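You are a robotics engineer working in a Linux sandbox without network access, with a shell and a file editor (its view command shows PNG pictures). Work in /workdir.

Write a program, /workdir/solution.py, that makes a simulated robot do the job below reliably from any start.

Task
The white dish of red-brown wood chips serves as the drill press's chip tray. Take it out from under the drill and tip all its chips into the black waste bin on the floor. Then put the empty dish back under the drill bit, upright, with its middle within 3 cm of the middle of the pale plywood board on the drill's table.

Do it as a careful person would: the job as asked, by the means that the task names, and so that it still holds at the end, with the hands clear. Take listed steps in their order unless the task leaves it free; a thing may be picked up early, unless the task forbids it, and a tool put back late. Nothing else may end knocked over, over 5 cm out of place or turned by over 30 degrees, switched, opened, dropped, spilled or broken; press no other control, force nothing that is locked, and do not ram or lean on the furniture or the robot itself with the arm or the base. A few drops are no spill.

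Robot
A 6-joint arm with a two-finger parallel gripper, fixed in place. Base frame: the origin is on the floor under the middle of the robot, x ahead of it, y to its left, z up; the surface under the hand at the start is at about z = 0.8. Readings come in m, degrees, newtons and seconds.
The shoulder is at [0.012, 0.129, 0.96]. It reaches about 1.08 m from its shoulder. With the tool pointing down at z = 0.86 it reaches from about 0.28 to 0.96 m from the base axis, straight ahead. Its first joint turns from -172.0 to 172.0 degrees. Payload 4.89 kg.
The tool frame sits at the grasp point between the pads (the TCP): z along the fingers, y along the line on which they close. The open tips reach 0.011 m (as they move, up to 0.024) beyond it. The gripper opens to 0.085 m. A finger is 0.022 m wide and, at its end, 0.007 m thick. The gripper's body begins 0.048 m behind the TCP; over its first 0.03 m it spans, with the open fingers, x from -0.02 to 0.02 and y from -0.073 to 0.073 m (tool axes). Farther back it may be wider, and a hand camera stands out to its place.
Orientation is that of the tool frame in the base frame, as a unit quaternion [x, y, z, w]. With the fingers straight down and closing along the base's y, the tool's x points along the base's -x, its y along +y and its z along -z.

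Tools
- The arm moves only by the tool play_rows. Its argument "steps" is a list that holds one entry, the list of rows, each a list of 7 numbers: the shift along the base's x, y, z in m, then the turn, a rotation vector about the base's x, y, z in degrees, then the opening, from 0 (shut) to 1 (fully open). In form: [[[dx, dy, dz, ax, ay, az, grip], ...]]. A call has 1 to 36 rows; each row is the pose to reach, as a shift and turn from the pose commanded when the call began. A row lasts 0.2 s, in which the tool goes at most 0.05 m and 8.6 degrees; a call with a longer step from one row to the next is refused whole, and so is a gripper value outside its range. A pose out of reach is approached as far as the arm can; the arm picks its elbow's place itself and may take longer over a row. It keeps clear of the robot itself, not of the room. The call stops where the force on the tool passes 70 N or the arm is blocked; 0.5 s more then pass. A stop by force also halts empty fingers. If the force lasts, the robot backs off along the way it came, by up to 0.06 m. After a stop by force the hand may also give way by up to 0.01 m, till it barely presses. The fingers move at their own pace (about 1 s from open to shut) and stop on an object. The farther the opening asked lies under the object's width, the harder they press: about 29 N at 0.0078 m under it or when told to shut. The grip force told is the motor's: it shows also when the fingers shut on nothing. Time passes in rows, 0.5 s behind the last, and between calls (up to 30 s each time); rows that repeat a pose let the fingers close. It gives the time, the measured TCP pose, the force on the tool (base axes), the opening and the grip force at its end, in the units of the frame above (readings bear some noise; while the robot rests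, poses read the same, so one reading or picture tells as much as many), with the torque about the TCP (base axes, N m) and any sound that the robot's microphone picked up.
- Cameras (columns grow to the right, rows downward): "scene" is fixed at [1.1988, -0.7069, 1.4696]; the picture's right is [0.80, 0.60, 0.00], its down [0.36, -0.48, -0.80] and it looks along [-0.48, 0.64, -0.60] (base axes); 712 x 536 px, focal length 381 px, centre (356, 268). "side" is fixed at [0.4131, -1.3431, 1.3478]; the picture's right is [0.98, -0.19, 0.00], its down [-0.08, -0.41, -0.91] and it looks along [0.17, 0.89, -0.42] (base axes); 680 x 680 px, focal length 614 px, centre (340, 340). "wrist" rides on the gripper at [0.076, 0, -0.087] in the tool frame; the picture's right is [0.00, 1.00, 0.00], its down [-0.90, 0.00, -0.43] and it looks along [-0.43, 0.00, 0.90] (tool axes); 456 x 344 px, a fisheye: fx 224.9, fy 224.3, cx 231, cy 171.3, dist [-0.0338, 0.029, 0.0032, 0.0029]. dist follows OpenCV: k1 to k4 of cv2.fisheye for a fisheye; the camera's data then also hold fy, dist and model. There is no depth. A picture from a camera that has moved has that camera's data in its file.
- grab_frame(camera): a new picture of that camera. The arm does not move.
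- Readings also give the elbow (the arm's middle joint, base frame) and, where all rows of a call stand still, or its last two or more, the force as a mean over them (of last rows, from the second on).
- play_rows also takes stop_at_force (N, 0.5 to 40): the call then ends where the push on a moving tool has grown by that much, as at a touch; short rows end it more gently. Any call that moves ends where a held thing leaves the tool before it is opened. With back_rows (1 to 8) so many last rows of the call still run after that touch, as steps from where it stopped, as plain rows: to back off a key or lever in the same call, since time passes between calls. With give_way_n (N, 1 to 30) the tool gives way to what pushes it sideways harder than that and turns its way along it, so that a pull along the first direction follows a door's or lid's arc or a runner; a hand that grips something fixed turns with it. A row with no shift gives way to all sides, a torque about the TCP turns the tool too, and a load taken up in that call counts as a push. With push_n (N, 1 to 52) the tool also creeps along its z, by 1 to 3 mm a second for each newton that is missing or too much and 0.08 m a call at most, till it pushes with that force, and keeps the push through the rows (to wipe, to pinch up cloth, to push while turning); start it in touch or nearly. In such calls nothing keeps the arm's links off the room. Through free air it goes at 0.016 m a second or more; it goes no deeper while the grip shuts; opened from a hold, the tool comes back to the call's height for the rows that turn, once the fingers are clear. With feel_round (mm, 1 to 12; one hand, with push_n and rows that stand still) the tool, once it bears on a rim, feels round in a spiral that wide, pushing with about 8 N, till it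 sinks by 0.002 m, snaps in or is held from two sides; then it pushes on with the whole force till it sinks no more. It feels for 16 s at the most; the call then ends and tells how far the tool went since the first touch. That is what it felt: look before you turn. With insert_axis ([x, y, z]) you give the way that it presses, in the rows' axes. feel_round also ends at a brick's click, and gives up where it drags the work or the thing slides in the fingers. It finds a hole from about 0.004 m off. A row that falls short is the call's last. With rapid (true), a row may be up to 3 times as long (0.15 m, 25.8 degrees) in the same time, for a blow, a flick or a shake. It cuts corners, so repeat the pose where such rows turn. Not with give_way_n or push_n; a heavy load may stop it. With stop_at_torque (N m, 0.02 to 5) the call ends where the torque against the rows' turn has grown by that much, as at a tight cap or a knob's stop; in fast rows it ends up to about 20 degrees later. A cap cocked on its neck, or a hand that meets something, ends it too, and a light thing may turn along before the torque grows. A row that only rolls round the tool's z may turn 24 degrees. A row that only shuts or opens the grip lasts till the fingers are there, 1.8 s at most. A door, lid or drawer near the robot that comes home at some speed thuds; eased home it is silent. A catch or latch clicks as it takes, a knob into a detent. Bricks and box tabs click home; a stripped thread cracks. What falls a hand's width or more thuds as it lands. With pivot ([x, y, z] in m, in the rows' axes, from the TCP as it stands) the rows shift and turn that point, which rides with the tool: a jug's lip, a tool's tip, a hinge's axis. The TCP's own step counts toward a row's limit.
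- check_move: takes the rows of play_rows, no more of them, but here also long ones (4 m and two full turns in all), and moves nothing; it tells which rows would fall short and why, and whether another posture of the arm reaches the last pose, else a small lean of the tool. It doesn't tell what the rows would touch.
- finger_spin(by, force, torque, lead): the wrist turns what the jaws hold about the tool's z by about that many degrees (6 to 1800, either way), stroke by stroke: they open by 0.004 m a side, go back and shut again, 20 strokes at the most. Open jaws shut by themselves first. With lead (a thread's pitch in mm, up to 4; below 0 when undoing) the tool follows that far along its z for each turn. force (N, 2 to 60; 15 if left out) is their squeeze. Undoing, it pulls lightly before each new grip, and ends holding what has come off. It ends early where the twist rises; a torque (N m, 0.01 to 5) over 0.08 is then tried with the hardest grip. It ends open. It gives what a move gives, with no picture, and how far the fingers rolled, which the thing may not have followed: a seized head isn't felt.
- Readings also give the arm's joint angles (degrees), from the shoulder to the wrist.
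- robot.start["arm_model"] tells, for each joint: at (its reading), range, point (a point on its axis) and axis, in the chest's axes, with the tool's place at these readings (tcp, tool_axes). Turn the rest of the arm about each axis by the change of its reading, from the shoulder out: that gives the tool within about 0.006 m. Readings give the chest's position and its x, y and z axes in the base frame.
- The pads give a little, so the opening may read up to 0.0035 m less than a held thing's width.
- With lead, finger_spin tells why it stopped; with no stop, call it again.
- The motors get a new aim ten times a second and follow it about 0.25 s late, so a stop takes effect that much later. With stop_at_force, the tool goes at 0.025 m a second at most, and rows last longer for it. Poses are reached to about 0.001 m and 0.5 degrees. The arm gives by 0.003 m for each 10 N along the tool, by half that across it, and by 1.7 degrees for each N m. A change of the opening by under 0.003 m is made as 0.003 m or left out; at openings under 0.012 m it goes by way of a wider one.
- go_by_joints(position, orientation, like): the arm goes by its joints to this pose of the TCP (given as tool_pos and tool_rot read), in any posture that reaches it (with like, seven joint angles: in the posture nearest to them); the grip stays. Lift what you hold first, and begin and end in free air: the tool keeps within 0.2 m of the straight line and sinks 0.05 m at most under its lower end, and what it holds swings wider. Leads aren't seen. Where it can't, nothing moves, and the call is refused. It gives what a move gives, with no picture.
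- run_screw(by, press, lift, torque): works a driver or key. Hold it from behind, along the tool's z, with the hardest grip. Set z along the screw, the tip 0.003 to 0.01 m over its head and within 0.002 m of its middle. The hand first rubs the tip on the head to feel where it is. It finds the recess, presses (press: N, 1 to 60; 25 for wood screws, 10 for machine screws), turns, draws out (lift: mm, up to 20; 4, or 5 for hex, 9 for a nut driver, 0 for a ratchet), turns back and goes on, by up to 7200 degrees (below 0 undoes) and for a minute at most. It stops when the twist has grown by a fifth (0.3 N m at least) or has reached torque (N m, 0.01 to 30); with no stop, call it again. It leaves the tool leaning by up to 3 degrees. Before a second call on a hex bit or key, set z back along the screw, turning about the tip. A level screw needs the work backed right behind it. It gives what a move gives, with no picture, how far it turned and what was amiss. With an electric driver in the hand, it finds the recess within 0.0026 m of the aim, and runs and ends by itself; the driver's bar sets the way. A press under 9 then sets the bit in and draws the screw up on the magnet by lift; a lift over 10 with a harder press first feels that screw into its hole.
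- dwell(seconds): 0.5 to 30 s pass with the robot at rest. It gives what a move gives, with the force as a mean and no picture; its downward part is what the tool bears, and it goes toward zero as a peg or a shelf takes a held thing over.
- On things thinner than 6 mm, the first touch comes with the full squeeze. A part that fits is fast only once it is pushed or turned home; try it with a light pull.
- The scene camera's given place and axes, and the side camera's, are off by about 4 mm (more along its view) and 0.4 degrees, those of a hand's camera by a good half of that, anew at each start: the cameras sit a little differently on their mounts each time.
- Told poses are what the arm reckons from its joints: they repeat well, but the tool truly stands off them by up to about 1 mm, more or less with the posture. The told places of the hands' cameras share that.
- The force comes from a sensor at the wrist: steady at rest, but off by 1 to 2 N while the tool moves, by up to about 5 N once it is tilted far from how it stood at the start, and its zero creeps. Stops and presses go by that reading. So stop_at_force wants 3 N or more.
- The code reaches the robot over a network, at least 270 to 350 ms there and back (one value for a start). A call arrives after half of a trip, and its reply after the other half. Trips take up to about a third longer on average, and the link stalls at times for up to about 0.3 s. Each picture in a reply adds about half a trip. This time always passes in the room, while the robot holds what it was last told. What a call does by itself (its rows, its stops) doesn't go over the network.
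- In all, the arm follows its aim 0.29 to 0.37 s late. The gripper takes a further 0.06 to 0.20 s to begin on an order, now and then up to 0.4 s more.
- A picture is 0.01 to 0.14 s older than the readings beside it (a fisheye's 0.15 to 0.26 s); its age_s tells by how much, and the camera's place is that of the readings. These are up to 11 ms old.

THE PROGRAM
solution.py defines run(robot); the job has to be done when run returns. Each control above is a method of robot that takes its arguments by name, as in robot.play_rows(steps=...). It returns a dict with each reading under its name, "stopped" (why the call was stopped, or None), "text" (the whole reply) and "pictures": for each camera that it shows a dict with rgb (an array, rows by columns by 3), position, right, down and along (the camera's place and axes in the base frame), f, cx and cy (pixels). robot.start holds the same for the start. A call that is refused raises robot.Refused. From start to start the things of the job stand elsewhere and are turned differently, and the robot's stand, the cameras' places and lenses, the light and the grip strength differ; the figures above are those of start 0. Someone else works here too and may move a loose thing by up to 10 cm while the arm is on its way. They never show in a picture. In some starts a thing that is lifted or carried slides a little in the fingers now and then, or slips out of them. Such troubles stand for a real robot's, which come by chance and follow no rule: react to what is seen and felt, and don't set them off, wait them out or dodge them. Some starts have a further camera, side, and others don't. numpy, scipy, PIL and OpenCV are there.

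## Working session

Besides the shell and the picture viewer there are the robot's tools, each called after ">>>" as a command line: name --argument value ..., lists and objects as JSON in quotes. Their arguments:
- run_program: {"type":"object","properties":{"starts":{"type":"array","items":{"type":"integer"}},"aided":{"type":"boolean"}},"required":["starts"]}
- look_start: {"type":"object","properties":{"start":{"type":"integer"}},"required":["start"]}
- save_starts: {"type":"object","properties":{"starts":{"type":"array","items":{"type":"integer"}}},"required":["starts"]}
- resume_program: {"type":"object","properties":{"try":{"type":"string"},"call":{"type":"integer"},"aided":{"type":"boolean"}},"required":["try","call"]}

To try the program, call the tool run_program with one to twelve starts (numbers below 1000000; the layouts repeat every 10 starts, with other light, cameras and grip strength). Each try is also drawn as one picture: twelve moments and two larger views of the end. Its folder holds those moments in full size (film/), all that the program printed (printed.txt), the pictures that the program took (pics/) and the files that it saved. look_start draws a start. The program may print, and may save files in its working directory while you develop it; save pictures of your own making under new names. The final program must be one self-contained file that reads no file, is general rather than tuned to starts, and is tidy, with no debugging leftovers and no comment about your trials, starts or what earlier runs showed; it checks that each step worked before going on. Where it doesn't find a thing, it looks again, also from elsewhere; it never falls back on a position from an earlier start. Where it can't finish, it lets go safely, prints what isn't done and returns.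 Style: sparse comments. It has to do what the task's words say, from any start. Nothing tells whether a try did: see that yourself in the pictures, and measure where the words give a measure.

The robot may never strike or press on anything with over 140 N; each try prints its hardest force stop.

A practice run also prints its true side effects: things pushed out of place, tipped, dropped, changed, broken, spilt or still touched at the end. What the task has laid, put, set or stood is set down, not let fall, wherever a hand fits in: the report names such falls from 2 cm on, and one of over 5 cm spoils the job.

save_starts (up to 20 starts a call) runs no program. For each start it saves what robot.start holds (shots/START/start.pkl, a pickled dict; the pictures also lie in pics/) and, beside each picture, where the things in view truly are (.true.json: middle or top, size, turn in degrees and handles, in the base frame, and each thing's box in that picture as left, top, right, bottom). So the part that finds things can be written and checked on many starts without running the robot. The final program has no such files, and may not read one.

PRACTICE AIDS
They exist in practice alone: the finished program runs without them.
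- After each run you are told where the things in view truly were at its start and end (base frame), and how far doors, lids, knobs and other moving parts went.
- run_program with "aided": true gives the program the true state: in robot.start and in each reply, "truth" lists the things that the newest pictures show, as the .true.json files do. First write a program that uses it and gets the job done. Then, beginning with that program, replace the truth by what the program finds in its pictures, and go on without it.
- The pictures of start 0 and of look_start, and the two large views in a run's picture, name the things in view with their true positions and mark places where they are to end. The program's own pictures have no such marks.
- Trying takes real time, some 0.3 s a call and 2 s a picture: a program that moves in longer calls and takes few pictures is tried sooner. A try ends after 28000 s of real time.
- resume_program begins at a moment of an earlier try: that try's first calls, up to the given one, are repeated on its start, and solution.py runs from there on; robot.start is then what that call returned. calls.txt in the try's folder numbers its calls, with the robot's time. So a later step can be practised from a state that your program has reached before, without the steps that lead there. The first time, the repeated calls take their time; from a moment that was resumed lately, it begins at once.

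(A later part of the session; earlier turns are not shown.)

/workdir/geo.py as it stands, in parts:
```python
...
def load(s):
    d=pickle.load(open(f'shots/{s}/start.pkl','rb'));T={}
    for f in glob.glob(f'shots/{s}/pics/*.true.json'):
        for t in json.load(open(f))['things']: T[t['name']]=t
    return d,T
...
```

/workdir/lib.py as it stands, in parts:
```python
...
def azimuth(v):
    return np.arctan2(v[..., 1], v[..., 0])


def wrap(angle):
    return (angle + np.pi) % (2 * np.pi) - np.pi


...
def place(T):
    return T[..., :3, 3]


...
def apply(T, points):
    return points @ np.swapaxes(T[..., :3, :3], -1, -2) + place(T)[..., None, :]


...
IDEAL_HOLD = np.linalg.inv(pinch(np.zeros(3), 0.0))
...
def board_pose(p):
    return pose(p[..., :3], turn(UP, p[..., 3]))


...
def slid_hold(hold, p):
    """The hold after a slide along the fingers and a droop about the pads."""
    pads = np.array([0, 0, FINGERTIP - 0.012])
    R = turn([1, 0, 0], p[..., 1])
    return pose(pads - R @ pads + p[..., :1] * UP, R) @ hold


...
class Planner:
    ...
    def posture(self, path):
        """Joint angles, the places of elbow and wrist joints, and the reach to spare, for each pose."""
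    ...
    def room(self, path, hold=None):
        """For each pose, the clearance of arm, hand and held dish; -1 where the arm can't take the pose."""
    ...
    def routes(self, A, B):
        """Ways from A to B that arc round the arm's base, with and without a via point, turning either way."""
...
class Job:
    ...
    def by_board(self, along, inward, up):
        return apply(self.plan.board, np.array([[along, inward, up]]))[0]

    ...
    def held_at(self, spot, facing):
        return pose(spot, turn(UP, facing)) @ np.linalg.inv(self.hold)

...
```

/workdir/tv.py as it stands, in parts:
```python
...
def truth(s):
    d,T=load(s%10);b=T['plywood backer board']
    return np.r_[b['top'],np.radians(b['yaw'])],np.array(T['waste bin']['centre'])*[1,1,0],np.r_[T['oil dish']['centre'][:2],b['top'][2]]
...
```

```bash
cd /workdir && cat src/e_job.py dev/log.py
```

```text
# ---------------------------------------------------------------- the job

class Job:
    def __init__(self, robot):
        self.robot, self.arm, self.plan = robot, Arm(robot), Planner(robot.start)
        self.board = None
        self.bench_spot = None
        self.dish = self.facing = None
        self.hold = self.seen_hold = self.slip = None
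        self.emptied = self.returned = False

    def by_board(self, along, inward, up):
        return apply(self.plan.board, np.array([[along, inward, up]]))[0]

    @property
    def inward(self):
        return azimuth(self.plan.board[:3, 1])

    def way_to(self, *goals):
        """The way to the first of the goals that can be reached."""
        for goal in goals:
            way = self.plan.route(self.arm.pose, goal, self.hold)
            if way is not None:
                return way
        return None

    def travel(self, *goals, speed=0.2):
        way = self.way_to(*goals)
        return way is not None and all(self.arm.step(rows) for rows in legs(way, speed, 30.0, 5.0))

    # ------------------------------------------------------------ finding

    def lookouts(self, along, back, up):
        poses = [leaning(self.by_board(along - 0.025, closer - back, up), self.inward, np.radians(lean))
                 for closer in (0, 0.03) for lean in (20, 10, 0)]
        return [T for T in poses if self.plan.room(T[None])[0] > 0.015]

    def scan_poses(self):
        return [leaning(self.plan.origin + 0.47 * heading(angle) + 0.27 * UP, angle, np.radians(8))
                for angle in np.radians([45, 85, 5, -35, -75])]

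    def find_board(self):
        """Measures the board from two places; gives the nearer view."""
        _, hint = spot_board(View(self.robot.start["pictures"]["scene"]), self.plan.origin)
        stations = [[T] for T in self.scan_poses()]
        if hint is not None:
            self.plan.board = board_pose(hint)
            stations.insert(0, self.lookouts(0, 0.27, 0.25))
        for goals in stations:
            arrived = self.travel(*goals)
            self.plan.board = None
            if not arrived:
                continue
            far = self.arm.look()
            score, guess = spot_board(far, self.plan.origin)
            if score < 0.2:
                continue
            guess, agreement = fit_board([far], guess)
            self.plan.board = board_pose(guess)
            if agreement < 0.6 or not self.travel(*self.lookouts(0, 0.2, 0.17)):
                self.plan.board = None
                continue
            near = self.arm.look()
            self.board, agreement = fit_board([far, near], guess)
            if agreement > 0.6:
                self.plan.board = board_pose(self.board)
                spots = [self.by_board(along, -0.32, -BENCH_BELOW_BOARD) for along in (0.15, 0.1, 0.05, 0)]
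                self.bench_spot = next((spot for spot in spots if is_bare(far, spot)), None)
                return near
        raise Trouble("the board wasn't found")

    def fixed_views(self):
        return [View(self.arm.picture(name)) for name in self.robot.start["pictures"] if name != "wrist"]

    def find_bin(self):
        score, at = spot_bin(self.fixed_views(), self.plan.origin, 1.2)
        stations = self.scan_poses()[::-1] if self.hold is None else []
        while score < 0.25 and stations:
            if self.travel(stations.pop(0)):
                score, at = spot_bin([self.arm.look()], self.plan.origin, 1.2)
        if score < 0.25:
            raise Trouble("the bin wasn't found")
        self.plan.bin = at

    def sight_dish(self, view, near, radius):
        """Looks for the standing dish about near, and notes its place if it is there."""
        if not self.emptied:
            score, near = spot_chips(view, near, radius)
            if score < 0.25:
                return False
            radius = 0.02
        score, at = fit_standing(view, near, radius)
        if score < DISH_SEEN:
            return False
        self.dish = at
        return True

    def find_dish(self):
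        for along in (0, -0.09, 0.09):
            if self.travel(*self.lookouts(along, 0.2, 0.17)):
                if self.sight_dish(self.arm.look(), self.by_board(along, 0, 0), 0.18):
                    self.facing = self.inward
                    return
        raise Trouble("the dish wasn't found")

    # ------------------------------------------------------------ gripping

    def take(self):
        for _ in range(12):
            grip = self.plan.grip(self.dish, self.facing)
            ready = backed(grip, STANDOFF)
            off = distance(place(self.arm.pose), place(ready))
            if off < 0.005:
                if self.close_on(grip):
                    return
            else:
                perch = shifted(ready, 0.03 * UP - 0.05 * heading(azimuth(grip[:3, 2])))
                if not self.travel(ready if off < 0.085 else perch, speed=0.12):
                    raise Trouble("the hand can't get to the dish")
            view = self.arm.look()
            if not (self.sight_dish(view, self.dish, 0.02) or self.sight_dish(view, self.dish, 0.13)):
                self.find_dish()
        raise Trouble("the dish couldn't be gripped")

    def close_on(self, grip):
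        """Straddles the rim, then runs the inner pad down the wall, so that no chips get caught behind it."""
        ready, at_rim, outward = backed(grip, STANDOFF), backed(grip, BITE - 0.009), grip[:3, 1]
        if not self.arm.feel([ready, at_rim], 0.025):
            self.arm.set_opening(SLIM)
            grip = shifted(grip, 0.004 * outward)
            touched = self.arm.feel([shifted(at_rim, 0.003 * outward), backed(grip, -0.012)], 0.008)
            print("   slid in", touched, (place(self.arm.pose) - place(grip)) @ grip[:3, :3], _dish())
            if distance(place(self.arm.pose), place(grip)) < 0.013:
                self.arm.follow([backed(self.arm.pose, 0.002) if touched else grip], speed=0.02)
                self.arm.set_opening(0)
                if self.arm.pinching:
                    score, self.seen_hold = fit_gripped(self.arm.look())
                    if score > DISH_SEEN:
                        self.hold, self.slip = IDEAL_HOLD, np.zeros(2)
                        return True
            self.arm.set_opening(STRADDLE)
        self.arm.follow([ready], speed=0.04)
        return False

    def check_hold(self, limit):
        """Measures how the dish lies in the fingers; gives the view past it."""
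        view = self.arm.look()
        score, slip = fit_slip(view, self.seen_hold, self.slip)
        if score > DISH_SEEN:
            self.slip, self.hold = slip, slid_hold(IDEAL_HOLD, slip)
        if self.slack() > limit:
            raise Slid
        return View(view.camera, view.tool, slid_hold(self.seen_hold, self.slip))

    def slack(self):
        """How far the dish has moved in the fingers."""
        points = circle(0.02, DISH_H / 2, 4)
        return distance(apply(self.hold, points), apply(IDEAL_HOLD, points)).max()

    def held_at(self, spot, facing):
        return pose(spot, turn(UP, facing)) @ np.linalg.inv(self.hold)

    def over_table(self):
        return (place(self.arm.pose @ self.hold) - place(self.plan.board)) @ heading(self.inward) > -0.12

    def lift_out(self):
        """Lifts the dish; from the drill's table it is first drawn out low, under the bit."""
        start = self.arm.pose
        self.arm.follow([shifted(start, LIFT * UP)], speed=0.03)
        if self.over_table():
            depth = (self.dish - place(self.plan.board)) @ heading(self.inward)
            back = heading(self.inward)
            self.arm.follow([shifted(start, LIFT * UP - max(depth + 0.05, 0) * back)], speed=0.06)
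            self.check_hold(0.008)
            self.arm.follow([shifted(self.arm.pose, 0.04 * UP - 0.07 * back)], speed=0.08)
        else:
            self.arm.follow([shifted(start, 0.05 * UP)], speed=0.08)
        self.check_hold(0.008)

    def set_down(self, spot, facing):
        """Lowers the dish from just over the spot until it stands, lets go and draws the fingers out."""
        if not self.arm.feel([self.held_at(spot - 0.018 * UP, facing)], 0.008):
            raise Trouble("nothing was felt under the dish")
        self.release(spot[2])

    def release(self, height):
        standing = self.arm.pose @ self.hold
        self.dish, self.facing = np.r_[place(standing)[:2], height], azimuth(standing[:3, 0])
        self.hold = None
        self.arm.set_opening(STRADDLE)
        self.arm.follow([backed(self.arm.pose, STANDOFF - self.slip[0])], speed=0.04)

    def rest(self):
        """Stands the dish on the nearest free place."""
        here = self.arm.pose @ self.hold
        along = (place(here) - place(self.plan.board)) @ self.plan.board[:3, 0]
        options = [(self.by_board(np.clip(along, -0.1, 0.1), -0.035, 0), self.inward + offset)
                   for offset in np.radians([0, 30, -30])]
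        if self.bench_spot is not None:
            options += [(self.bench_spot, azimuth(here[:3, 0]) + offset) for offset in np.radians(np.arange(0, 360, 20))]

        def effort(option):
            return distance(option[0], place(here)) + 0.05 * abs(wrap(option[1] - azimuth(here[:3, 0])))

        for spot, facing in sorted(options, key=effort):
            fresh = self.plan.room(np.stack([backed(pinch(spot, facing), d) for d in (0, STANDOFF)])).min() > 0.012
            way = self.way_to(self.held_at(spot + 0.02 * UP, facing)) if fresh else None
            if way is not None:
                for _ in self.arm.strides(way, seconds=3):
                    self.check_hold(np.inf)
                self.set_down(spot, facing)
                return
        raise Trouble("no place to stand the dish could be reached")

    def recover(self):
        """After the dish has slipped out: looks for it on the surface below."""
        below = place(self.arm.pose @ self.hold)
        self.facing = azimuth(self.arm.pose[:3, 2])
        on_table = self.over_table()
        self.hold = None
        self.arm.set_opening(STRADDLE)
        self.arm.follow([backed(self.arm.pose, 0.035)], speed=0.04)
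        below[2] = place(self.plan.board)[2] - (0 if on_table else BENCH_BELOW_BOARD)
        if not self.sight_dish(self.arm.look(), below, 0.13):
            self.find_dish()

    # ------------------------------------------------------------ emptying

    def slack_allowed(self, goal):
        """A dish that slides is gripped afresh, unless the goal is nearer than the place to stand it."""
        here = place(self.arm.pose @ self.hold)
        rest = place(self.plan.board) if self.bench_spot is None else self.bench_spot
        return 0.005 if distance(here, rest) < distance(here, goal) else np.inf

    def sight_bin(self, view):
        if distance(view.position[:2], self.plan.bin[:2]) > 0.35:
            return False
        score, at = spot_bin([view], self.plan.bin, 0.16)
        if score > BIN_SEEN:
            self.plan.bin = at
        return score > BIN_SEEN

    def go_to_bin(self, angle):
        """Carries the dish over the bin, as the hand camera sees it; gives the poses that tip it there."""
        for _ in range(6):
            aim = self.plan.bin
            way, tip = next(self.plan.pours(self.arm.pose, self.hold, angle), (None, None))
            if way is None:
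                raise Trouble("the bin is out of reach")
            hold = self.hold
            for _ in self.arm.strides(way, seconds=1.6):
                seen = self.sight_bin(self.check_hold(self.slack_allowed(place(tip[0] @ hold))))
                if distance(self.plan.bin, aim) > 0.015:
                    break
            else:
                if seen:
                    return tip
                self.find_bin()
        raise Trouble("the bin wasn't seen under the dish")

    def empty(self):
        for angle in (FULL_TIP, FULL_TIP + 0.15, FULL_TIP + 0.3):
            tip = self.go_to_bin(angle)
            self.arm.follow(tip[:10], speed=0.1, spin=25)
            self.arm.follow(tip[10:], speed=0.1, spin=15)
            self.arm.follow([shifted(tip[-1], 0.012 * (k % 2) * UP) for k in range(1, 9)], speed=0.06)
            self.arm.follow(tip[::-1], speed=0.12)
            view = self.check_hold(np.inf)
            if chips_seen(View(view.camera, view.tool), view.tool @ slid_hold(self.seen_hold, self.slip)) < 0.01:
                self.emptied = True
                return
        raise Trouble("chips stay in the dish")

    # ------------------------------------------------------------ putting back

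    def remeasure_board(self, view):
        board, agreement = fit_board([view], self.board, level=True)
        if agreement > 0.6:
            self.board = board

    def put_back(self):
        facing = self.inward
        way = self.way_to(self.held_at(self.by_board(0, -0.15, 0.05), facing))
        if way is None:
            raise Trouble("no way back to the drill")
        for _ in self.arm.strides(way, seconds=1.6):
            view = self.check_hold(self.slack_allowed(place(self.plan.board)))
        self.remeasure_board(view)
        middle = self.board[:3]
        self.arm.follow([self.held_at(middle + LIFT * UP - 0.05 * heading(facing), facing)], speed=0.08)
        self.check_hold(0.014)
        level = self.held_at(middle + LIFT * UP - 0.05 * heading(facing), facing)
        if self.arm.feel([level, shifted(level, 0.05 * heading(facing))], 0.025, force=6.0):
            self.arm.follow([level], speed=0.04)
            raise Slid
        self.set_down(middle, facing)

    def inspect(self):
        """Whether the dish stands on the middle of the board; leaves the hand well clear."""
        expected = self.dish
        view = self.arm.look()
        seen = self.sight_dish(view, expected, 0.02)
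        chips_seen(view, pose(self.dish))
        if not self.travel(*self.lookouts(0, 0.2, 0.17)):
            raise Trouble("the hand can't leave the drill")
        view = self.arm.look()
        self.remeasure_board(view)
        chips_seen(view, pose(self.dish))
        if not (self.sight_dish(view, self.dish, 0.02) or self.sight_dish(view, self.dish, 0.15) or seen):
            self.find_dish()
        return distance(self.dish[:2], self.board[:2]) < 0.017

    def work(self):
        self.arm.set_opening(STRADDLE)
        view = self.find_board()
        self.find_bin()
        self.facing = self.inward
        if not self.sight_dish(view, place(self.plan.board), 0.2):
            self.find_dish()
        for _ in range(16):
            try:
                if self.hold is not None:
                    self.rest()
                self.take()
                self.lift_out()
                if not self.emptied:
                    self.empty()
                self.put_back()
                if self.inspect():
                    self.returned = True
                    return
            except Slid:
                pass
            except Lost:
                self.recover()
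        raise Trouble("the dish won't stay in the fingers")

    def give_up(self):
        if self.hold is not None:
            self.rest()
        self.travel(*self.lookouts(0, 0.27, 0.25))


def run(robot):
    job = Job(robot)
    try:
        job.work()
    except (Trouble, robot.Refused) as trouble:
        left = "the dish isn't back on the middle of the board" if job.emptied else "the chips aren't in the bin"
        print(f"Not done: {left}, as {trouble}.")
        try:
            if job.plan.board is not None:
                job.give_up()
        except (Trouble, Lost, robot.Refused):
            print("The dish couldn't be stood down safely.")


import pickle as _pk, time as _time, functools as _ft
np.set_printoptions(linewidth=220, suppress=True, precision=4)
_REC = []
_S = {}
def _truth(name):
    return _S.get(name)
class _Robot:
    def __init__(self, robot):
        self._r = robot; self.start = robot.start; self.Refused = robot.Refused; self.n = 0; self._note(robot.start); self.t = 0
    def _note(self, r):
        for t in r.get("truth", []) or []:
            _S[t["name"]] = t
        _S["fresh"] = [t["name"] for t in r.get("truth", []) or []]
    def __getattr__(self, name):
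        def call(**kw):
            r = getattr(self._r, name)(**kw); self.n += 1; self._note(r); self.t = r.get("time_s", self.t)
            if name == "grab_frame":
                _REC.append(dict(n=self.n, camera=kw["camera"], tag=_S.get("tag"), tool=_S["job"].arm.pose, truth={k: _S[k] for k in _S["fresh"]}, emptied=_S["job"].emptied, hold=_S["job"].hold))
            elif name == "play_rows":
                odd = [l[:150] for l in r["text"].split("\n") if any(w in l for w in ("reach", "heard", "sound"))]
                if r["stopped"] or odd:
                    print("   [%d]" % self.n, (r["stopped"] or "")[:90], r["contact_force"], r["width"], odd)
            return r
        return call
def _dish():
    d = _truth("oil dish")
    if d is None: return ""
    T = _S["job"].arm.pose
    return "true rel %s tilt %s foot %s%s" % (((np.array(d["centre"]) - T[:3, 3]) @ T[:3, :3] * 1000).round(1), d["tilt"], d["foot_top_z"][0], "" if "oil dish" in _S["fresh"] else " (stale)")
def _wrap_method(name):
    f = getattr(Job, name)
    def g(self, *a, **k):
        print("%s [%d] t=%.0f" % (name, self.robot.n, self.robot.t), np.round(place(self.arm.pose), 3)); old = _S.get("tag"); _S["tag"] = name
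        try:
            return f(self, *a, **k)
        except Exception as e:
            if not getattr(e, "told", 0): print("   !!", name, type(e).__name__, e); e.told = 1
            raise
        finally:
            _S["tag"] = old
    setattr(Job, name, g)
for _n in "find_board find_bin find_dish take close_on lift_out set_down rest recover go_to_bin empty put_back inspect give_up".split():
    _wrap_method(_n)
def _wrap_fn(name, text):
    f = globals()[name]
    def g(*a, **k):
        r = f(*a, **k); print("   [%d] %s" % (_S["job"].robot.n, name), text(r, a)); return r
    globals()[name] = g
def _err(p, name, key):
    t = _truth(name)
    return "" if t is None or p is None else "err %s" % ((p[:3] - np.array(t[key])) * 1000).round(1)[:3 if key == "top" else 2]
_wrap_fn("spot_board", lambda r, a: "%.2f %s %s" % (r[0], r[1], _err(r[1], "plywood backer board", "top")))
_wrap_fn("fit_board", lambda r, a: "%.2f %s %s" % (r[1], r[0], _err(r[0], "plywood backer board", "top")))
_wrap_fn("spot_bin", lambda r, a: "%.2f %s %s" % (r[0], r[1], _err(r[1], "waste bin", "centre")))
_wrap_fn("spot_chips", lambda r, a: "%.2f %s %s" % (r[0], r[1], _err(r[1], "oil dish", "centre")))
_wrap_fn("fit_standing", lambda r, a: "%.2f %s %s" % (r[0], r[1], _err(r[1], "oil dish", "centre")))
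_wrap_fn("fit_gripped", lambda r, a: "%.2f off %s w %s f %s %s" % (r[0], ((place(r[1]) - place(IDEAL_HOLD)) * 1000).round(1), _S["job"].arm.last["width"], _S["job"].arm.last["grasp_force"], _dish()))
_wrap_fn("fit_slip", lambda r, a: "%.2f slide %.1f %s est rel %s w %s %s at %s" % (r[0], r[1][0] * 1000, np.degrees(r[1][1:]).round(1), (apply(slid_hold(IDEAL_HOLD, r[1]), np.array([[0, 0, DISH_H / 2]]))[0] * 1000).round(1), _S["job"].arm.last["width"], _dish(), place(_S["job"].arm.pose).round(2)))
_wrap_fn("chips_seen", lambda r, a: "%.4f" % r)
_wrap_fn("is_bare", lambda r, a: r)
_tipping, _pours = Planner.tipping, Planner.pours
def _t(self, hold, full, *o):
    _S["option"] = o; return _tipping(self, hold, full, *o)
def _p(self, *a):
    for way, tip in _pours(self, *a):
        o = _S["option"]; print("   pour", np.round(o[:2], 3), np.degrees(o[2:]).round(), "way %.2f" % step_lengths(way).sum()); yield way, tip
Planner.tipping, Planner.pours = _t, _p
_init = Job.__init__
def _i(self, robot):
    _init(self, robot); _S["job"] = self
Job.__init__ = _i
_run = run
def run(robot):
    _S.clear(); _REC.clear()
    r = _Robot(robot)
    try:
        _run(r)
    finally:
        print("END t=%.0f calls %d" % (r.t, r.n), "returned", _S["job"].returned)
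        _pk.dump(_REC, open("rec.pkl", "wb"))
```

```bash
cd /workdir && cat crops.py tv.py t7.py && python3 crops.py runs/008_start0 35 48 50 74 76; cat runs/008_start1/printed.txt
```

```text
from tv import *
import sys
run=sys.argv[1];R={r['n']:r for r in runviews(run)};ims=[]
for n in map(int,sys.argv[2:]):
    im=cv2.resize(cv2.imread(R[n]['file'])[60:290,50:280],None,fx=2.06,fy=2.06,interpolation=cv2.INTER_CUBIC);cv2.putText(im,str(n),(5,20),0,.7,(0,0,255),2);ims.append(im)
tile(ims,4)
from lib import *
import json,glob,pickle,re
from geo import load
np.set_printoptions(linewidth=200,suppress=True,precision=4)
def cam(f):
    c=json.load(open(f[:-4]+'.json'));c['rgb']=cv2.imread(f)[...,::-1].copy();return c
def campose(c): 
    U,_,V=np.linalg.svd(np.array([c['right'],c['down'],c['along']]).T)
    return pose(c['position'],U@V)
def mount(s):
    d,T=load(s)
    return np.linalg.inv(campose(d['pictures']['wrist']))@pose(d['tool_pos'],Rotation.from_quat(d['tool_rot']).as_matrix())
def wview(f,M):
    c=cam(f);return View(c,campose(c)@M)
def draw(v,outlines,z=2,mask=True):
    im=np.ascontiguousarray(v.camera['rgb'][...,::-1]).copy()
    if mask: im[np.isnan(v.pale)]=im[np.isnan(v.pale)]//2+np.array([60,0,60],np.uint8)
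    im=cv2.resize(im,None,fx=z,fy=z,interpolation=cv2.INTER_CUBIC)
    for o,col in outlines:
        for p in v.pixels(o): cv2.circle(im,tuple(int(x) for x in np.clip((p+.5)*z-.5,-999,9999).round()),1,col,-1)
    return im
def tile(ims,cols,out='pics/z.png',W=1900):
    while len(ims)%cols: ims.append(ims[0]*0)
    im=np.vstack([np.hstack(ims[i:i+cols]) for i in range(0,len(ims),cols)])
    if im.shape[1]>W: im=cv2.resize(im,None,fx=W/im.shape[1],fy=W/im.shape[1],interpolation=cv2.INTER_AREA)
    cv2.imwrite(out,im)
def truth(s):
    d,T=load(s%10);b=T['plywood backer board']
    return np.r_[b['top'],np.radians(b['yaw'])],np.array(T['waste bin']['centre'])*[1,1,0],np.r_[T['oil dish']['centre'][:2],b['top'][2]]
def runviews(run):
    rec=pickle.load(open(f'runs/{run}/rec.pkl','rb'));fs=[f for f in sorted(glob.glob(f'runs/{run}/pics/*.png')) if '/000_' not in f]
    assert len(rec)==len(fs),(len(rec),len(fs))
    for r,f in zip(rec,fs):
        r['file']=f;r['view']=View(cam(f),r['tool'] if r['camera']=='wrist' else None)
    return rec
from tv import *
import time
class R: pass
for s in range(10):
    d,T=load(s);r=R();r.start=d;j=Job(r);k=j.plan;tb,tn,td=truth(s);k.board=board_pose(tb);k.bin=tn
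    A=j.arm.pose;out=[s,(k.posture(A[None])[1][0,0]-d['elbow']).round(3),k.room(A[None]).round(3),apply(np.linalg.inv(k.board),td[None])[0,:2].round(3)]
    for goals in (j.lookouts(0,.27,.25),j.lookouts(0,.2,.17)):
        for i,g in enumerate(goals):
            w=k.route(A,g)
            if w is not None: out+=[i,round(step_lengths(w).sum(),2)];A=g;break
        else: out+=['none']
    out.append([int(k.route(j.arm.pose,g) is not None) for g in j.scan_poses()])
    g=k.grip(td,j.inward);out.append(np.degrees(azimuth(g[:3,2])-j.inward).round())
    j.hold=IDEAL_HOLD;P=j.held_at(j.by_board(0,-.15,.05),j.inward)
    t=time.time();w,tip=next(k.pours(P,IDEAL_HOLD,FULL_TIP));out+=['pour',round(step_lengths(w).sum(),2),place(tip[0]@IDEAL_HOLD)[2].round(2),round(time.time()-t,1)]
    b=k.route(tip[0],P,IDEAL_HOLD);out+=['back',b is not None and round(step_lengths(b).sum(),2)]
    spot=j.by_board(.15,-.32,-.182);ok=[]
    for f in range(0,360,20):
        F=np.radians(f)+j.inward
        fresh=k.room(np.stack([backed(pinch(spot,F),x) for x in (0,STANDOFF)])).min()>0.012
        w1=k.route(tip[0],j.held_at(spot+.02*UP,F),IDEAL_HOLD) if fresh else None
        if w1 is not None: ok.append((f,round(step_lengths(w1).sum(),2)))
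    print(*out,np.degrees(wrap(azimuth((tip[0]@IDEAL_HOLD)[:3,0])-j.inward)).round());print('    ',[(a,float(b)) for a,b in ok])
find_board [1] t=2 [0.127 0.367 1.297]
   [1] spot_board 0.65 [ 0.062   0.712   0.968  -0.0136] err [ 12. -14. -14.]
   [3]  [-0.4, -0.4, 0.1] 0.0213 ["out of reach, approached as far as the arm can: row 15 (row 15: the arm would meet the robot's body; short by 0.007 m and 8.0 degrees)"]
   [5] spot_board 0.01 [ 0.734   0.436   0.91   -1.6058] err [ 684. -290.  -72.]
   [7] spot_board 0.34 [0.06   0.748  0.973  0.0109] err [10. 22. -9.]
   [7] fit_board 1.00 [ 0.0532  0.7301  0.9816 -0.0062] err [ 3.2  4.1 -0.4]
   [9] fit_board 1.00 [ 0.0529  0.7293  0.9821 -0.0064] err [2.9 3.3 0.1]
   [9] is_bare True
find_bin [9] t=22 [0.027 0.53  1.151]
   [11] spot_bin 0.75 [0.8337 0.2676 0.    ] err [-2.3 -1.4]
   [11] spot_chips 1.00 [0.0229 0.6943 0.9821] err [ 1.9 -3.7]
   [11] fit_standing 0.79 [0.0244 0.6985 0.9821] err [3.4 0.5]
take [11] t=22 [0.027 0.53  1.151]
   [13] spot_chips 1.00 [0.0244 0.6985 0.9821] err [3.4 0.5]
   [13] fit_standing 0.79 [0.0239 0.6988 0.9821] err [2.9 0.8]
   [15] spot_chips 1.00 [0.0339 0.6988 0.9821] err [12.9  0.8]
   [15] fit_standing 0.60 [0.0247 0.6988 0.9821] err [3.7 0.8]
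close_on [15] t=28 [0.023 0.634 1.053]
   [18] stopped in row 22: the force on the tool changed by as much as was asked; the commanded po [-0.9, 0.7, 1.7] 0.0088 []
   slid in True [-0.0005 -0.0012  0.0027] true rel [ -1.2 -36.5  27.9] tilt 0 foot 0.982
   [21] fit_gripped 0.47 off [ 4.1  0.3 -5.3] w 0.006 f 33.9 true rel [  0.8 -36.   28.3] tilt 0 foot 0.982
lift_out [21] t=41 [0.024 0.649 1.01 ]
   [24] fit_slip 0.47 slide 0.2 [-0.1] est rel [  0.  -36.3  32. ] w 0.006 true rel [  1.1 -36.3  28.1] tilt 0 foot 0.992 at [0.02 0.63 1.02]
   [26] fit_slip 0.37 slide -0.4 [-0.5] est rel [  0.  -36.1  31.7] w 0.006 true rel [  0.9 -36.3  28.9] tilt 0 foot 1.032 at [0.02 0.56 1.06]
empty [26] t=48 [0.024 0.56  1.06 ]
go_to_bin [26] t=48 [0.024 0.56  1.06 ]
   pour [0.22 0.  ] [160. -80.] way 1.12
   [28] fit_slip 0.50 slide 0.5 [-0.1] est rel [  0.  -36.3  32.2] w 0.006 true rel [  1.  -35.7  28.5] tilt 0 foot 1.032 at [0.16 0.52 1.06]
   [30] fit_slip 0.52 slide -0.6 [-0.4] est rel [  0.  -36.2  31.3] w 0.006 true rel [  1.  -36.3  28.4] tilt 0 foot 1.033 at [0.28 0.45 1.06]
   [32] fit_slip 0.39 slide -1.5 [-1.3] est rel [  0.  -35.9  31. ] w 0.006 true rel [  0.3 -35.9  28.8] tilt 0 foot 1.005 at [0.37 0.37 1.03]
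   [34] fit_slip 0.42 slide -1.9 [-1.4] est rel [  0.  -35.8  30.7] w 0.006 true rel [  0.6 -35.7  28. ] tilt 0 foot 0.905 at [0.47 0.37 0.93]
   [36] fit_slip 0.50 slide -2.5 [-1.6] est rel [  0.  -35.8  30.2] w 0.006 true rel [  0.8 -35.6  27.9] tilt 0 foot 0.81 at [0.57 0.34 0.84]
   [36] spot_bin 0.34 [0.8225 0.2763 0.    ] err [-13.5   7.3]
   [38] fit_slip 0.44 slide -2.6 [-1.9] est rel [  0.  -35.7  30.2] w 0.006 true rel [  0.7 -36.4  28.8] tilt 1 foot 0.716 at [0.66 0.29 0.74]
   [38] spot_bin 0.62 [0.8325 0.2688 0.    ] err [-3.5 -0.2]
   [40] fit_slip 0.42 slide -2.5 [-2.] est rel [  0.  -35.6  30.4] w 0.006 true rel [  0.9 -36.6  28.4] tilt 0 foot 0.627 at [0.75 0.23 0.65]
   [40] spot_bin 0.50 [0.835  0.2688 0.    ] err [-1.  -0.2]
   [42] fit_slip 0.46 slide -2.1 [-2.7] est rel [  0.  -35.4  31.2] w 0.0057 true rel [  0.4 -36.2  31.2] tilt 3 foot 0.535 at [0.82 0.15 0.57]
   [42] spot_bin 0.29 [0.8387 0.2701 0.    ] err [2.7 1.1]
   [49] fit_slip 0.38 slide -2.5 [-2.7] est rel [  0.  -35.4  30.9] w 0.0057 true rel [  0.7 -35.8  31.6] tilt 3 foot 0.534 at [0.82 0.15 0.57]
   [49] chips_seen 0.0000
put_back [49] t=107 [0.822 0.149 0.567]
   [51] fit_slip 0.28 slide 2.8 [-3.6] est rel [  0.  -35.   36.7] w 0.0052 true rel [ -0.1 -35.6  36. ] tilt 2 foot 0.598 at [0.76 0.24 0.63]
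   !! put_back Slid 
rest [51] t=111 [0.757 0.242 0.634]
   [53] fit_slip 0.32 slide 8.4 [-3.] est rel [  0.  -35.2  41.9] w 0.0047 true rel [ -0.3 -35.3  39.6] tilt 1 foot 0.801 at [0.51 0.32 0.84]
   [55] fit_slip 0.30 slide 8.5 [-3.] est rel [  0.  -35.2  42.1] w 0.0047 true rel [  0.7 -35.4  40. ] tilt 3 foot 0.816 at [0.24 0.38 0.85]
set_down [55] t=120 [0.24  0.379 0.853]
   [56] stopped in row 15: the force on the tool changed by as much as was asked; the commanded po [-1.2, 0.2, -0.1] 0.0047 []
take [58] t=128 [0.254 0.368 0.868]
close_on [58] t=128 [0.254 0.368 0.868]
   [61] stopped in row 21: the force on the tool changed by as much as was asked; the commanded po [-0.7, 0.6, 0.3] 0.0099 []
   slid in True [-0.0001 -0.0001  0.0032] true rel [  0.  -38.1  27.5] tilt 0 foot 0.8
   [64] fit_gripped 0.40 off [ 2.5 -0.3 -2.4] w 0.006 f 33.8 true rel [  0.1 -35.8  29.2] tilt 0 foot 0.8
lift_out [64] t=140 [0.24  0.38  0.828]
   [67] fit_slip 0.35 slide 0.9 [0.3] est rel [  0.  -36.4  32.3] w 0.006 true rel [  0.9 -35.9  29.2] tilt 0 foot 0.849 at [0.24 0.38 0.88]
put_back [67] t=144 [0.239 0.38  0.878]
   [69] fit_slip 0.35 slide 0.6 [0.] est rel [  0.  -36.3  32.3] w 0.006 true rel [  0.2 -35.6  29.5] tilt 0 foot 0.883 at [0.22 0.4  0.91]
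   [71] fit_slip 0.40 slide -1.8 [-0.7] est rel [  0.  -36.1  30.4] w 0.006 true rel [  0.3 -36.3  29.7] tilt 0 foot 0.917 at [0.2  0.43 0.95]
   [73] fit_slip 0.33 slide -1.8 [-0.7] est rel [  0.  -36.1  30.4] w 0.006 true rel [  0.1 -36.1  29.9] tilt 0 foot 0.95 at [0.18 0.45 0.98]
   [75] fit_slip 0.38 slide -1.4 [-0.2] est rel [  0.  -36.3  30.4] w 0.006 true rel [  0.2 -35.8  29.4] tilt 0 foot 0.984 at [0.15 0.47 1.01]
   [77] fit_slip 0.37 slide 4.2 [-0.9] est rel [  0.  -36.   36.5] w 0.0047 true rel [ -0.3 -35.5  34.8] tilt 1 foot 1.01 at [0.13 0.49 1.04]
   !! put_back Slid 
rest [77] t=164 [0.125 0.492 1.045]
   [79] fit_slip 0.38 slide 10.3 [-1.6] est rel [  0.  -35.7  43. ] w 0.0047 true rel [ -0.3 -35.8  41.1] tilt 0 foot 0.816 at [0.15 0.41 0.85]
set_down [79] t=168 [0.153 0.407 0.854]
   [80] stopped in row 15: the force on the tool changed by as much as was asked; the commanded po [1.9, 0.7, 0.3] 0.0047 []
take [82] t=177 [0.136 0.406 0.869]
close_on [82] t=177 [0.136 0.406 0.869]
   [85] stopped in row 18: the force on the tool changed by as much as was asked; the commanded po [1.1, 0.5, 0.4] 0.0099 []
   slid in True [-0.0002 -0.0009 -0.0004] true rel [  0.3 -38.2  31.6] tilt 0 foot 0.8
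   [88] fit_gripped 0.41 off [ 1.7 -1.8  3.8] w 0.0052 f 32.9 true rel [ -0.7 -36.2  33.3] tilt 0 foot 0.8
lift_out [88] t=189 [0.152 0.407 0.832]
   [91] fit_slip 0.37 slide 7.8 [0.1] est rel [  0.  -36.4  39.4] w 0.0047 true rel [ -0.5 -35.4  40. ] tilt 1 foot 0.844 at [0.15 0.41 0.88]
put_back [91] t=193 [0.152 0.407 0.882]
   !! put_back Trouble no way back to the drill
Not done: the dish isn't back on the middle of the board, as no way back to the drill.
give_up [91] t=193 [0.152 0.407 0.882]
rest [91] t=193 [0.152 0.407 0.882]
   [93] fit_slip 0.40 slide 6.9 [-0.1] est rel [  0.  -36.3  38.6] w 0.0047 true rel [ -0.3 -35.5  40.4] tilt 1 foot 0.819 at [0.15 0.41 0.86]
set_down [93] t=195 [0.152 0.407 0.858]
   [94] stopped in row 18: the force on the tool changed by as much as was asked; the commanded po [0.7, 0.9, 0.9] 0.0047 []
END t=209 calls 97 returned FalseTraceback (most recent call last):
  File "/workdir/crops.py", line 3, in <module>
    run=sys.argv[1];R={r['n']:r for r in runviews(run)};ims=[]
                                         ~~~~~~~~^^^^^
  File "/workdir/tv.py", line 31, in runviews
    rec=pickle.load(open(f'runs/{run}/rec.pkl','rb'));fs=[f for f in sorted(glob.glob(f'runs/{run}/pics/*.png')) if '/000_' not in f]
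                    ~~~~^^^^^^^^^^^^^^^^^^^^^^^^^^^^
FileNotFoundError: [Errno 2] No such file or directory: 'runs/runs/008_start0/rec.pkl'
```

View /workdir/start0/pics/000_scene.png

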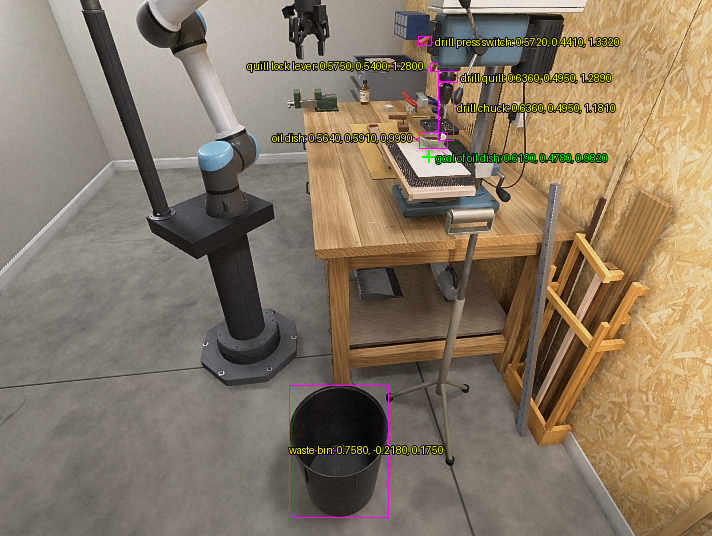

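```bash
cd /workdir && python3 crops.py 008_start0 11 17 35 37 48 50 74 76; cat runs/008_start0/printed.txt | tail -60
```

```text
take [7] t=12 [0.462 0.358 1.154]
   [9] spot_chips 0.99 [0.559  0.5864 0.9847] err [-5.  -4.6]
   [9] fit_standing 0.98 [0.563  0.5912 0.9847] err [-1.   0.2]
   [11] spot_chips 1.00 [0.558  0.5862 0.9847] err [-6.  -4.8]
   [11] fit_standing 0.68 [0.5633 0.5917 0.9847] err [-0.7  0.7]
close_on [11] t=20 [0.516 0.546 1.056]
   [14] stopped in row 24: the force on the tool changed by as much as was asked; the commanded po [1.2, -0.7, 0.1] 0.0084 []
   slid in True [ 0.0006 -0.001   0.0063] true rel [ -0.3 -37.4  27.8] tilt 0 foot 0.982
   [17] fit_gripped 0.52 off [-2.  -2.1 -2.8] w 0.0059 f 28.2 true rel [ -0.8 -35.8  28.2] tilt 0 foot 0.982
lift_out [17] t=34 [0.53  0.558 1.009]
   [20] fit_slip 0.45 slide 0.1 [0.1] est rel [  0.  -36.4  31.7] w 0.0059 true rel [ -0.4 -35.6  28.6] tilt 0 foot 0.992 at [0.47 0.5  1.02]
   [22] fit_slip 0.42 slide 0.0 [-0.1] est rel [  0.  -36.3  31.7] w 0.0059 true rel [ -0.9 -35.6  29.1] tilt 0 foot 1.031 at [0.42 0.45 1.06]
empty [22] t=43 [0.418 0.449 1.059]
go_to_bin [22] t=43 [0.418 0.449 1.059]
   pour [0.34 0.  ] [250.  40.] way 0.86
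   [24] fit_slip 0.54 slide 0.4 [-0.3] est rel [  0.  -36.2  32.3] w 0.0059 true rel [ -1.1 -35.2  29.4] tilt 1 foot 1.081 at [0.52 0.27 1.11]
   [26] fit_slip 0.52 slide 0.4 [0.] est rel [  0.  -36.3  32.1] w 0.0059 true rel [ -0.7 -36.   28.8] tilt 1 foot 0.993 at [0.6  0.14 1.02]
   [28] fit_slip 0.44 slide 0.6 [0.1] est rel [  0.  -36.4  32.2] w 0.0059 true rel [ -0.8 -35.6  28.7] tilt 1 foot 0.824 at [0.68 0.03 0.85]
   [28] spot_bin 0.61 [ 0.7562 -0.2163  0.    ] err [-1.8  1.7]
   [30] fit_slip 0.38 slide 1.0 [0.5] est rel [  0.  -36.5  32.3] w 0.0059 true rel [ -0.  -35.4  29.3] tilt 1 foot 0.659 at [ 0.73 -0.09  0.69]
   [30] spot_bin 0.42 [ 0.7562 -0.2188  0.    ] err [-1.8 -0.8]
   [35] fit_slip 0.26 slide -0.5 [-0.5] est rel [  0.  -36.2  31.5] w 0.0059 true rel [ -0.7 -36.1  29.5] tilt 1 foot 0.658 at [ 0.72 -0.09  0.69]
   [35] chips_seen 0.0000
put_back [35] t=81 [ 0.725 -0.094  0.687]
   [37] fit_slip 0.30 slide 0.9 [0.1] est rel [  0.  -36.4  32.5] w 0.0059 true rel [ -0.2 -35.7  28.6] tilt 1 foot 0.839 at [0.65 0.03 0.87]
   [39] fit_slip 0.43 slide 1.0 [0.2] est rel [  0.  -36.4  32.5] w 0.0059 true rel [  0.1 -36.1  28.8] tilt 1 foot 1.025 at [0.55 0.13 1.05]
   [41] fit_slip 0.26 slide 0.8 [0.2] est rel [  0.  -36.4  32.3] w 0.0059 true rel [ -0.7 -35.3  29.8] tilt 1 foot 1.035 at [0.48 0.34 1.06]
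   [41] fit_board 1.00 [ 0.621   0.4805  0.9847 -0.7916] err [2.  2.5 2.7]
   [43] fit_slip 0.35 slide -0.2 [-0.1] est rel [  0.  -36.3  31.5] w 0.0059 true rel [ -1.1 -36.3  28.5] tilt 1 foot 0.996 at [0.55 0.41 1.03]
set_down [44] t=102 [0.588 0.448 1.025]
   [45] stopped in row 15: the force on the tool changed by as much as was asked; the commanded po [0.8, -1.0, 0.2] 0.0059 []
inspect [47] t=110 [0.574 0.435 1.05 ]
   [48] fit_standing 0.52 [0.619  0.4794 0.9847] err [-1.   0.4]
   [48] chips_seen 0.0023
   [50] fit_board 0.99 [ 0.6203  0.4808  0.9847 -0.7863] err [1.3 2.8 2.7]
   [50] chips_seen 0.0000
   [50] fit_standing 0.47 [0.608  0.4632 0.9847] err [-12.  -15.8]
take [50] t=113 [0.461 0.358 1.155]
   [52] fit_standing 0.69 [0.619  0.4799 0.9847] err [-1.   0.9]
   [54] fit_standing 0.55 [0.6188 0.4792 0.9847] err [-1.2  0.2]
close_on [54] t=119 [0.572 0.435 1.055]
   [57] stopped in row 23: the force on the tool changed by as much as was asked; the commanded po [0.3, -0.2, 1.4] 0.0099 []
   slid in True [-0.0008 -0.0009  0.0057] true rel [  0.4 -37.6  28.2] tilt 0 foot 0.982
   [60] fit_gripped 0.39 off [-1.5 -1.4 -4.6] w 0.0059 f 27.7 true rel [ -0.3 -35.7  28.4] tilt 0 foot 0.982
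lift_out [60] t=133 [0.584 0.446 1.01 ]
   [63] fit_slip 0.37 slide -1.0 [0.] est rel [  0.  -36.3  30.7] w 0.0059 true rel [ -0.6 -35.9  28.5] tilt 0 foot 0.992 at [0.55 0.41 1.02]
   [65] fit_slip 0.29 slide -0.9 [-0.1] est rel [  0.  -36.3  30.9] w 0.0059 true rel [ -0.7 -36.3  29.3] tilt 0 foot 1.031 at [0.5  0.36 1.06]
put_back [65] t=140 [0.5   0.364 1.059]
   [67] fit_slip 0.21 slide -0.6 [-0.1] est rel [  0.  -36.3  31.1] w 0.0059 true rel [ -0.8 -35.7  28.4] tilt 1 foot 1.036 at [0.48 0.34 1.06]
   [67] fit_board 1.00 [ 0.6202  0.4807  0.9847 -0.7935] err [2.2 2.7 2.7]
   [69] fit_slip 0.37 slide 0.0 [-0.6] est rel [  0.  -36.1  32.1] w 0.0059 true rel [ -0.6 -36.3  28.8] tilt 0 foot 0.997 at [0.55 0.41 1.02]
set_down [70] t=151 [0.588 0.448 1.025]
   [71] stopped in row 15: the force on the tool changed by as much as was asked; the commanded po [-1.0, -2.2, 5.1] 0.0059 []
inspect [73] t=159 [0.573 0.434 1.05 ]
   [74] fit_standing 0.53 [0.6185 0.4797 0.9847] err [-0.5 -0.3]
   [74] chips_seen 0.0110
   [76] fit_board 0.97 [ 0.6202  0.481   0.9847 -0.7866] err [1.2 2.  2.7]
   [76] chips_seen 0.0000
   [76] fit_standing 0.68 [0.619  0.4805 0.9847] err [-0.   0.5]
END t=162 calls 76 returned True
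```

View /workdir/pics/z.png

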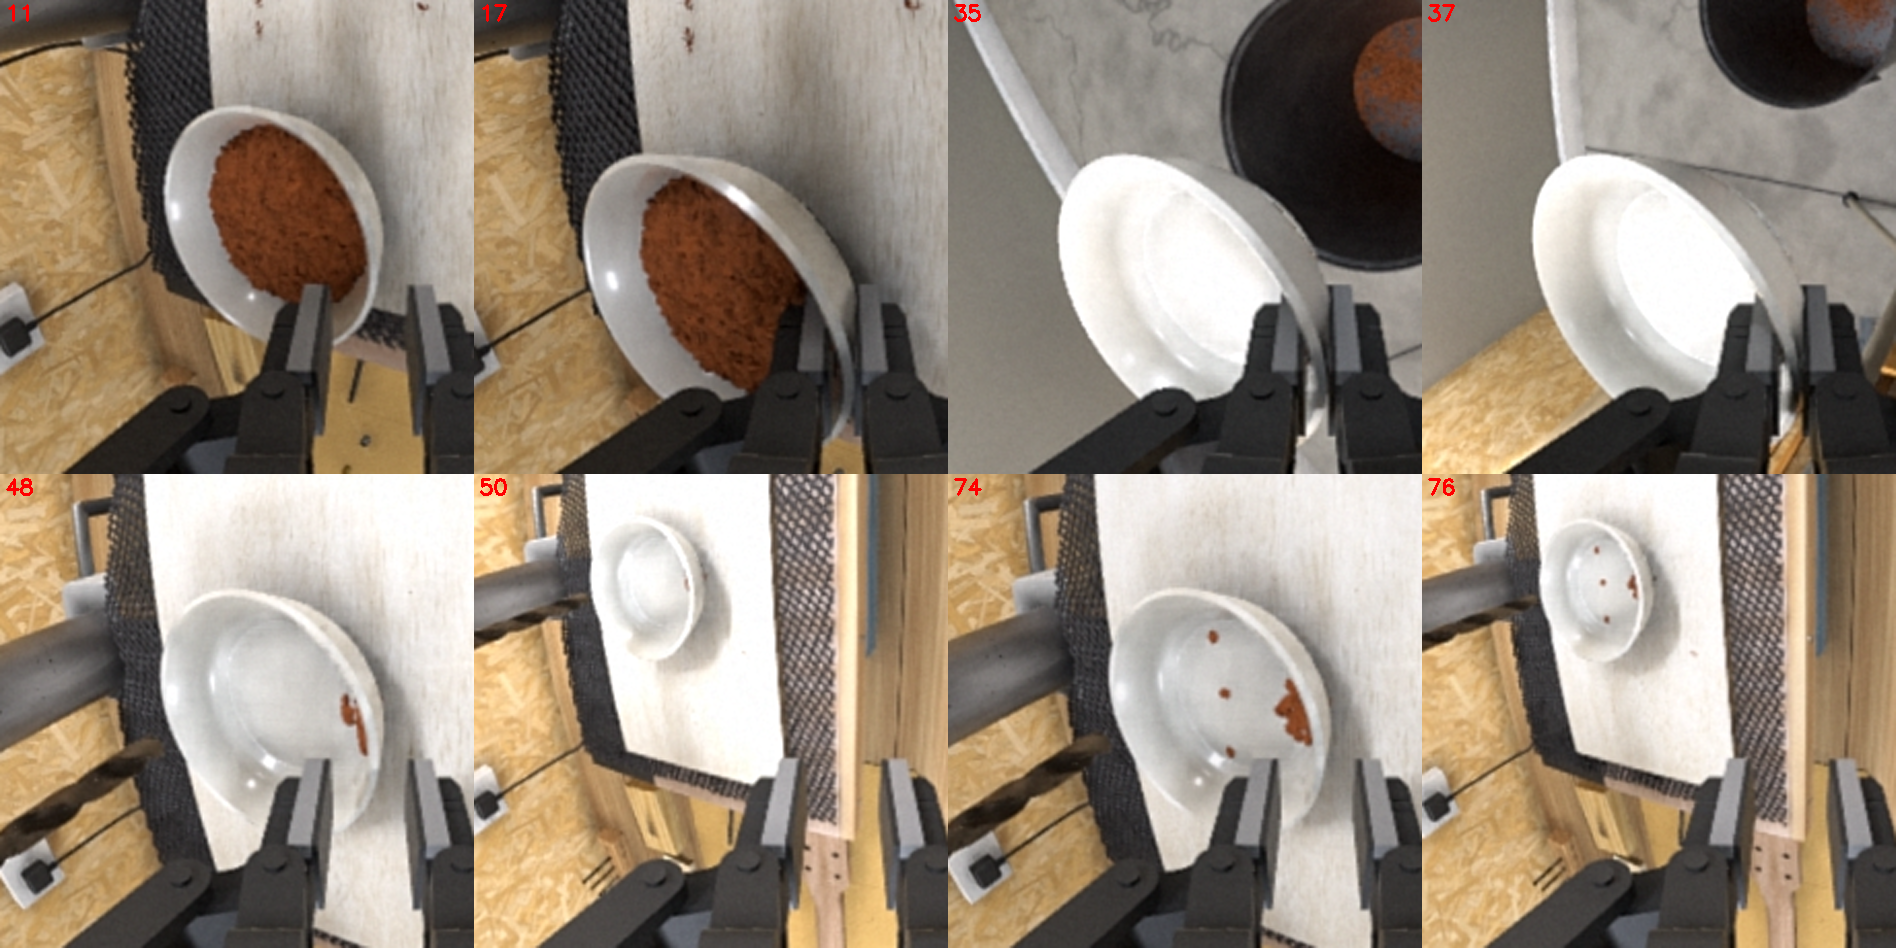

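```bash
cd /workdir && cat > t9.py <<'E'
from tv import *
class R: pass
d,T=load(1);r=R();r.start=d;j=Job(r);k=j.plan;tb,tn,td=truth(1);k.board=board_pose(tb);k.bin=tn
rec={x['n']:x for x in pickle.load(open('runs/008_start1/rec.pkl','rb'))}
print(T['oil dish'])
A=rec[91]['tool'];hold=slid_hold(IDEAL_HOLD,np.array([.0078,0]));j.hold=hold
print('facing',np.degrees(wrap(azimuth((A@hold)[:3,0])-j.inward)), 'local',apply(np.linalg.inv(k.board),place(A)[None]))
B=j.held_at(j.by_board(0,-.15,.05),j.inward)
print(k.room(A[None],hold),k.room(B[None],hold),np.degrees(k.posture(np.stack([A,B]))[0]))
for c,w in sorted(k.routes(A,B),key=lambda o:o[0])[:12]:
    print(round(c,2),(k.room(w,hold)*1000).round())
print(k.origin, np.degrees(k.limits))
E
python3 t9.py; sed -n 1,8p runs/008_start1/calls.txt | cut -c1-400
```

```text
{'name': 'oil dish', 'centre': [0.021, 0.698, 0.999], 'size': [0.1, 0.098, 0.034], 'yaw': 0.0, 'tilt': 0, 'foot_top_z': [0.982, 1.016], 'box': [163, 331, 260, 415]}
facing -88.38230454097918 local [[ 0.102  -0.3188 -0.0998]]
[0.0388] [0.044] [[  72.2297    3.8489  135.5956  148.1275  113.7074  -21.2568]
 [  72.9367   -7.8097  117.6346  133.8514   82.8765 -105.5456]]
0.29 [39. 47. 54. 62. 70. 78. 75. 66. 59. 51. 43. 36. 29. 23. 16. 10.  5.  1.  1.  6. 13. 21. 28. 36. 44.]
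0.29 [39. 54. 70. 76. 60. 45. 31. 18.  7.  3. 13. 28. 44. 44. 44. 44. 44. 44. 44. 44. 44. 44. 44. 44. 44.]
0.31 [39. 54. 70. 85. 72. 60. 48. 37. 27. 22. 24. 32. 45. 44. 44. 44. 44. 44. 44. 44. 44. 44. 44. 44. 44.]
0.33 [ 39.  54.  70.  86.  86.  76.  67.  58.  51.  44.  22.   5. -10.   1.  13.  24.  36.  46.  45.  44.  44.  44.  44.  44.  44.]
0.36 [ 39.  54.  70.  86.  99.  92.  86.  55.  21. -11. -39. -65. -87. -69. -52. -34. -16.   2.  20.  38.  45.  44.  44.  44.  44.]
0.36 [ 39.  54.  70.  86. 100.  94.  81.  46.  15. -10. -31. -48. -62. -54. -44. -33. -20.  -5.  11.  29.  46.  44.  44.  44.  44.]
0.38 [  39.   54.   70.   86.  101.   91.   46.    5.  -30.  -60.  -84. -104. -118. -110.  -98.  -83.  -66.  -47.  -25.   -2.   23.   45.   44.   44.   44.]
0.39 [   39.    47.    54.    62.    70.    75.    62.    53.    46.    43.    43.    47.    54.    61.    67.    61.    49.    34.    22. -1000. -1000. -1000. -1000. -1000. -1000.]
0.39 [   39.    54.    70.    63.    47.    44.    54.    67.    52.    26. -1000. -1000. -1000. -1000. -1000. -1000. -1000. -1000. -1000. -1000. -1000. -1000. -1000. -1000. -1000.]
0.39 [  39.   54.   70.   86.  101.  103.   56.   11.  -30.  -69. -105. -138. -168. -143. -118.  -94.  -69.  -44.  -19.    6.   31.   45.   44.   44.   44.]
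0.4 [   39.    54.    70.    76.    59.    52.    56.    68.    84.    69.    52. -1000. -1000. -1000. -1000. -1000. -1000. -1000. -1000. -1000. -1000. -1000. -1000. -1000. -1000.]
0.41 [  39.   54.   70.   86.  101.   57.    4.  -43.  -84. -117. -144. -162. -175. -169. -157. -141. -119.  -95.  -67.  -37.   -6.   28.   44.   44.   44.]
[0.06   0.0001 0.96  ] [[-170.  170.]
 [ -95.  112.]
 [   2.  164.]
 [ -66.  273.]
 [-170.  170.]
 [-175.  175.]]
1 1.9 s play_rows
2 6.9 s play_rows
3 10.8 s play_rows
4 14.6 s play_rows
5 14.9 s grab_frame
6 18.9 s play_rows
7 19.2 s grab_frame
8 21.8 s play_rows
```

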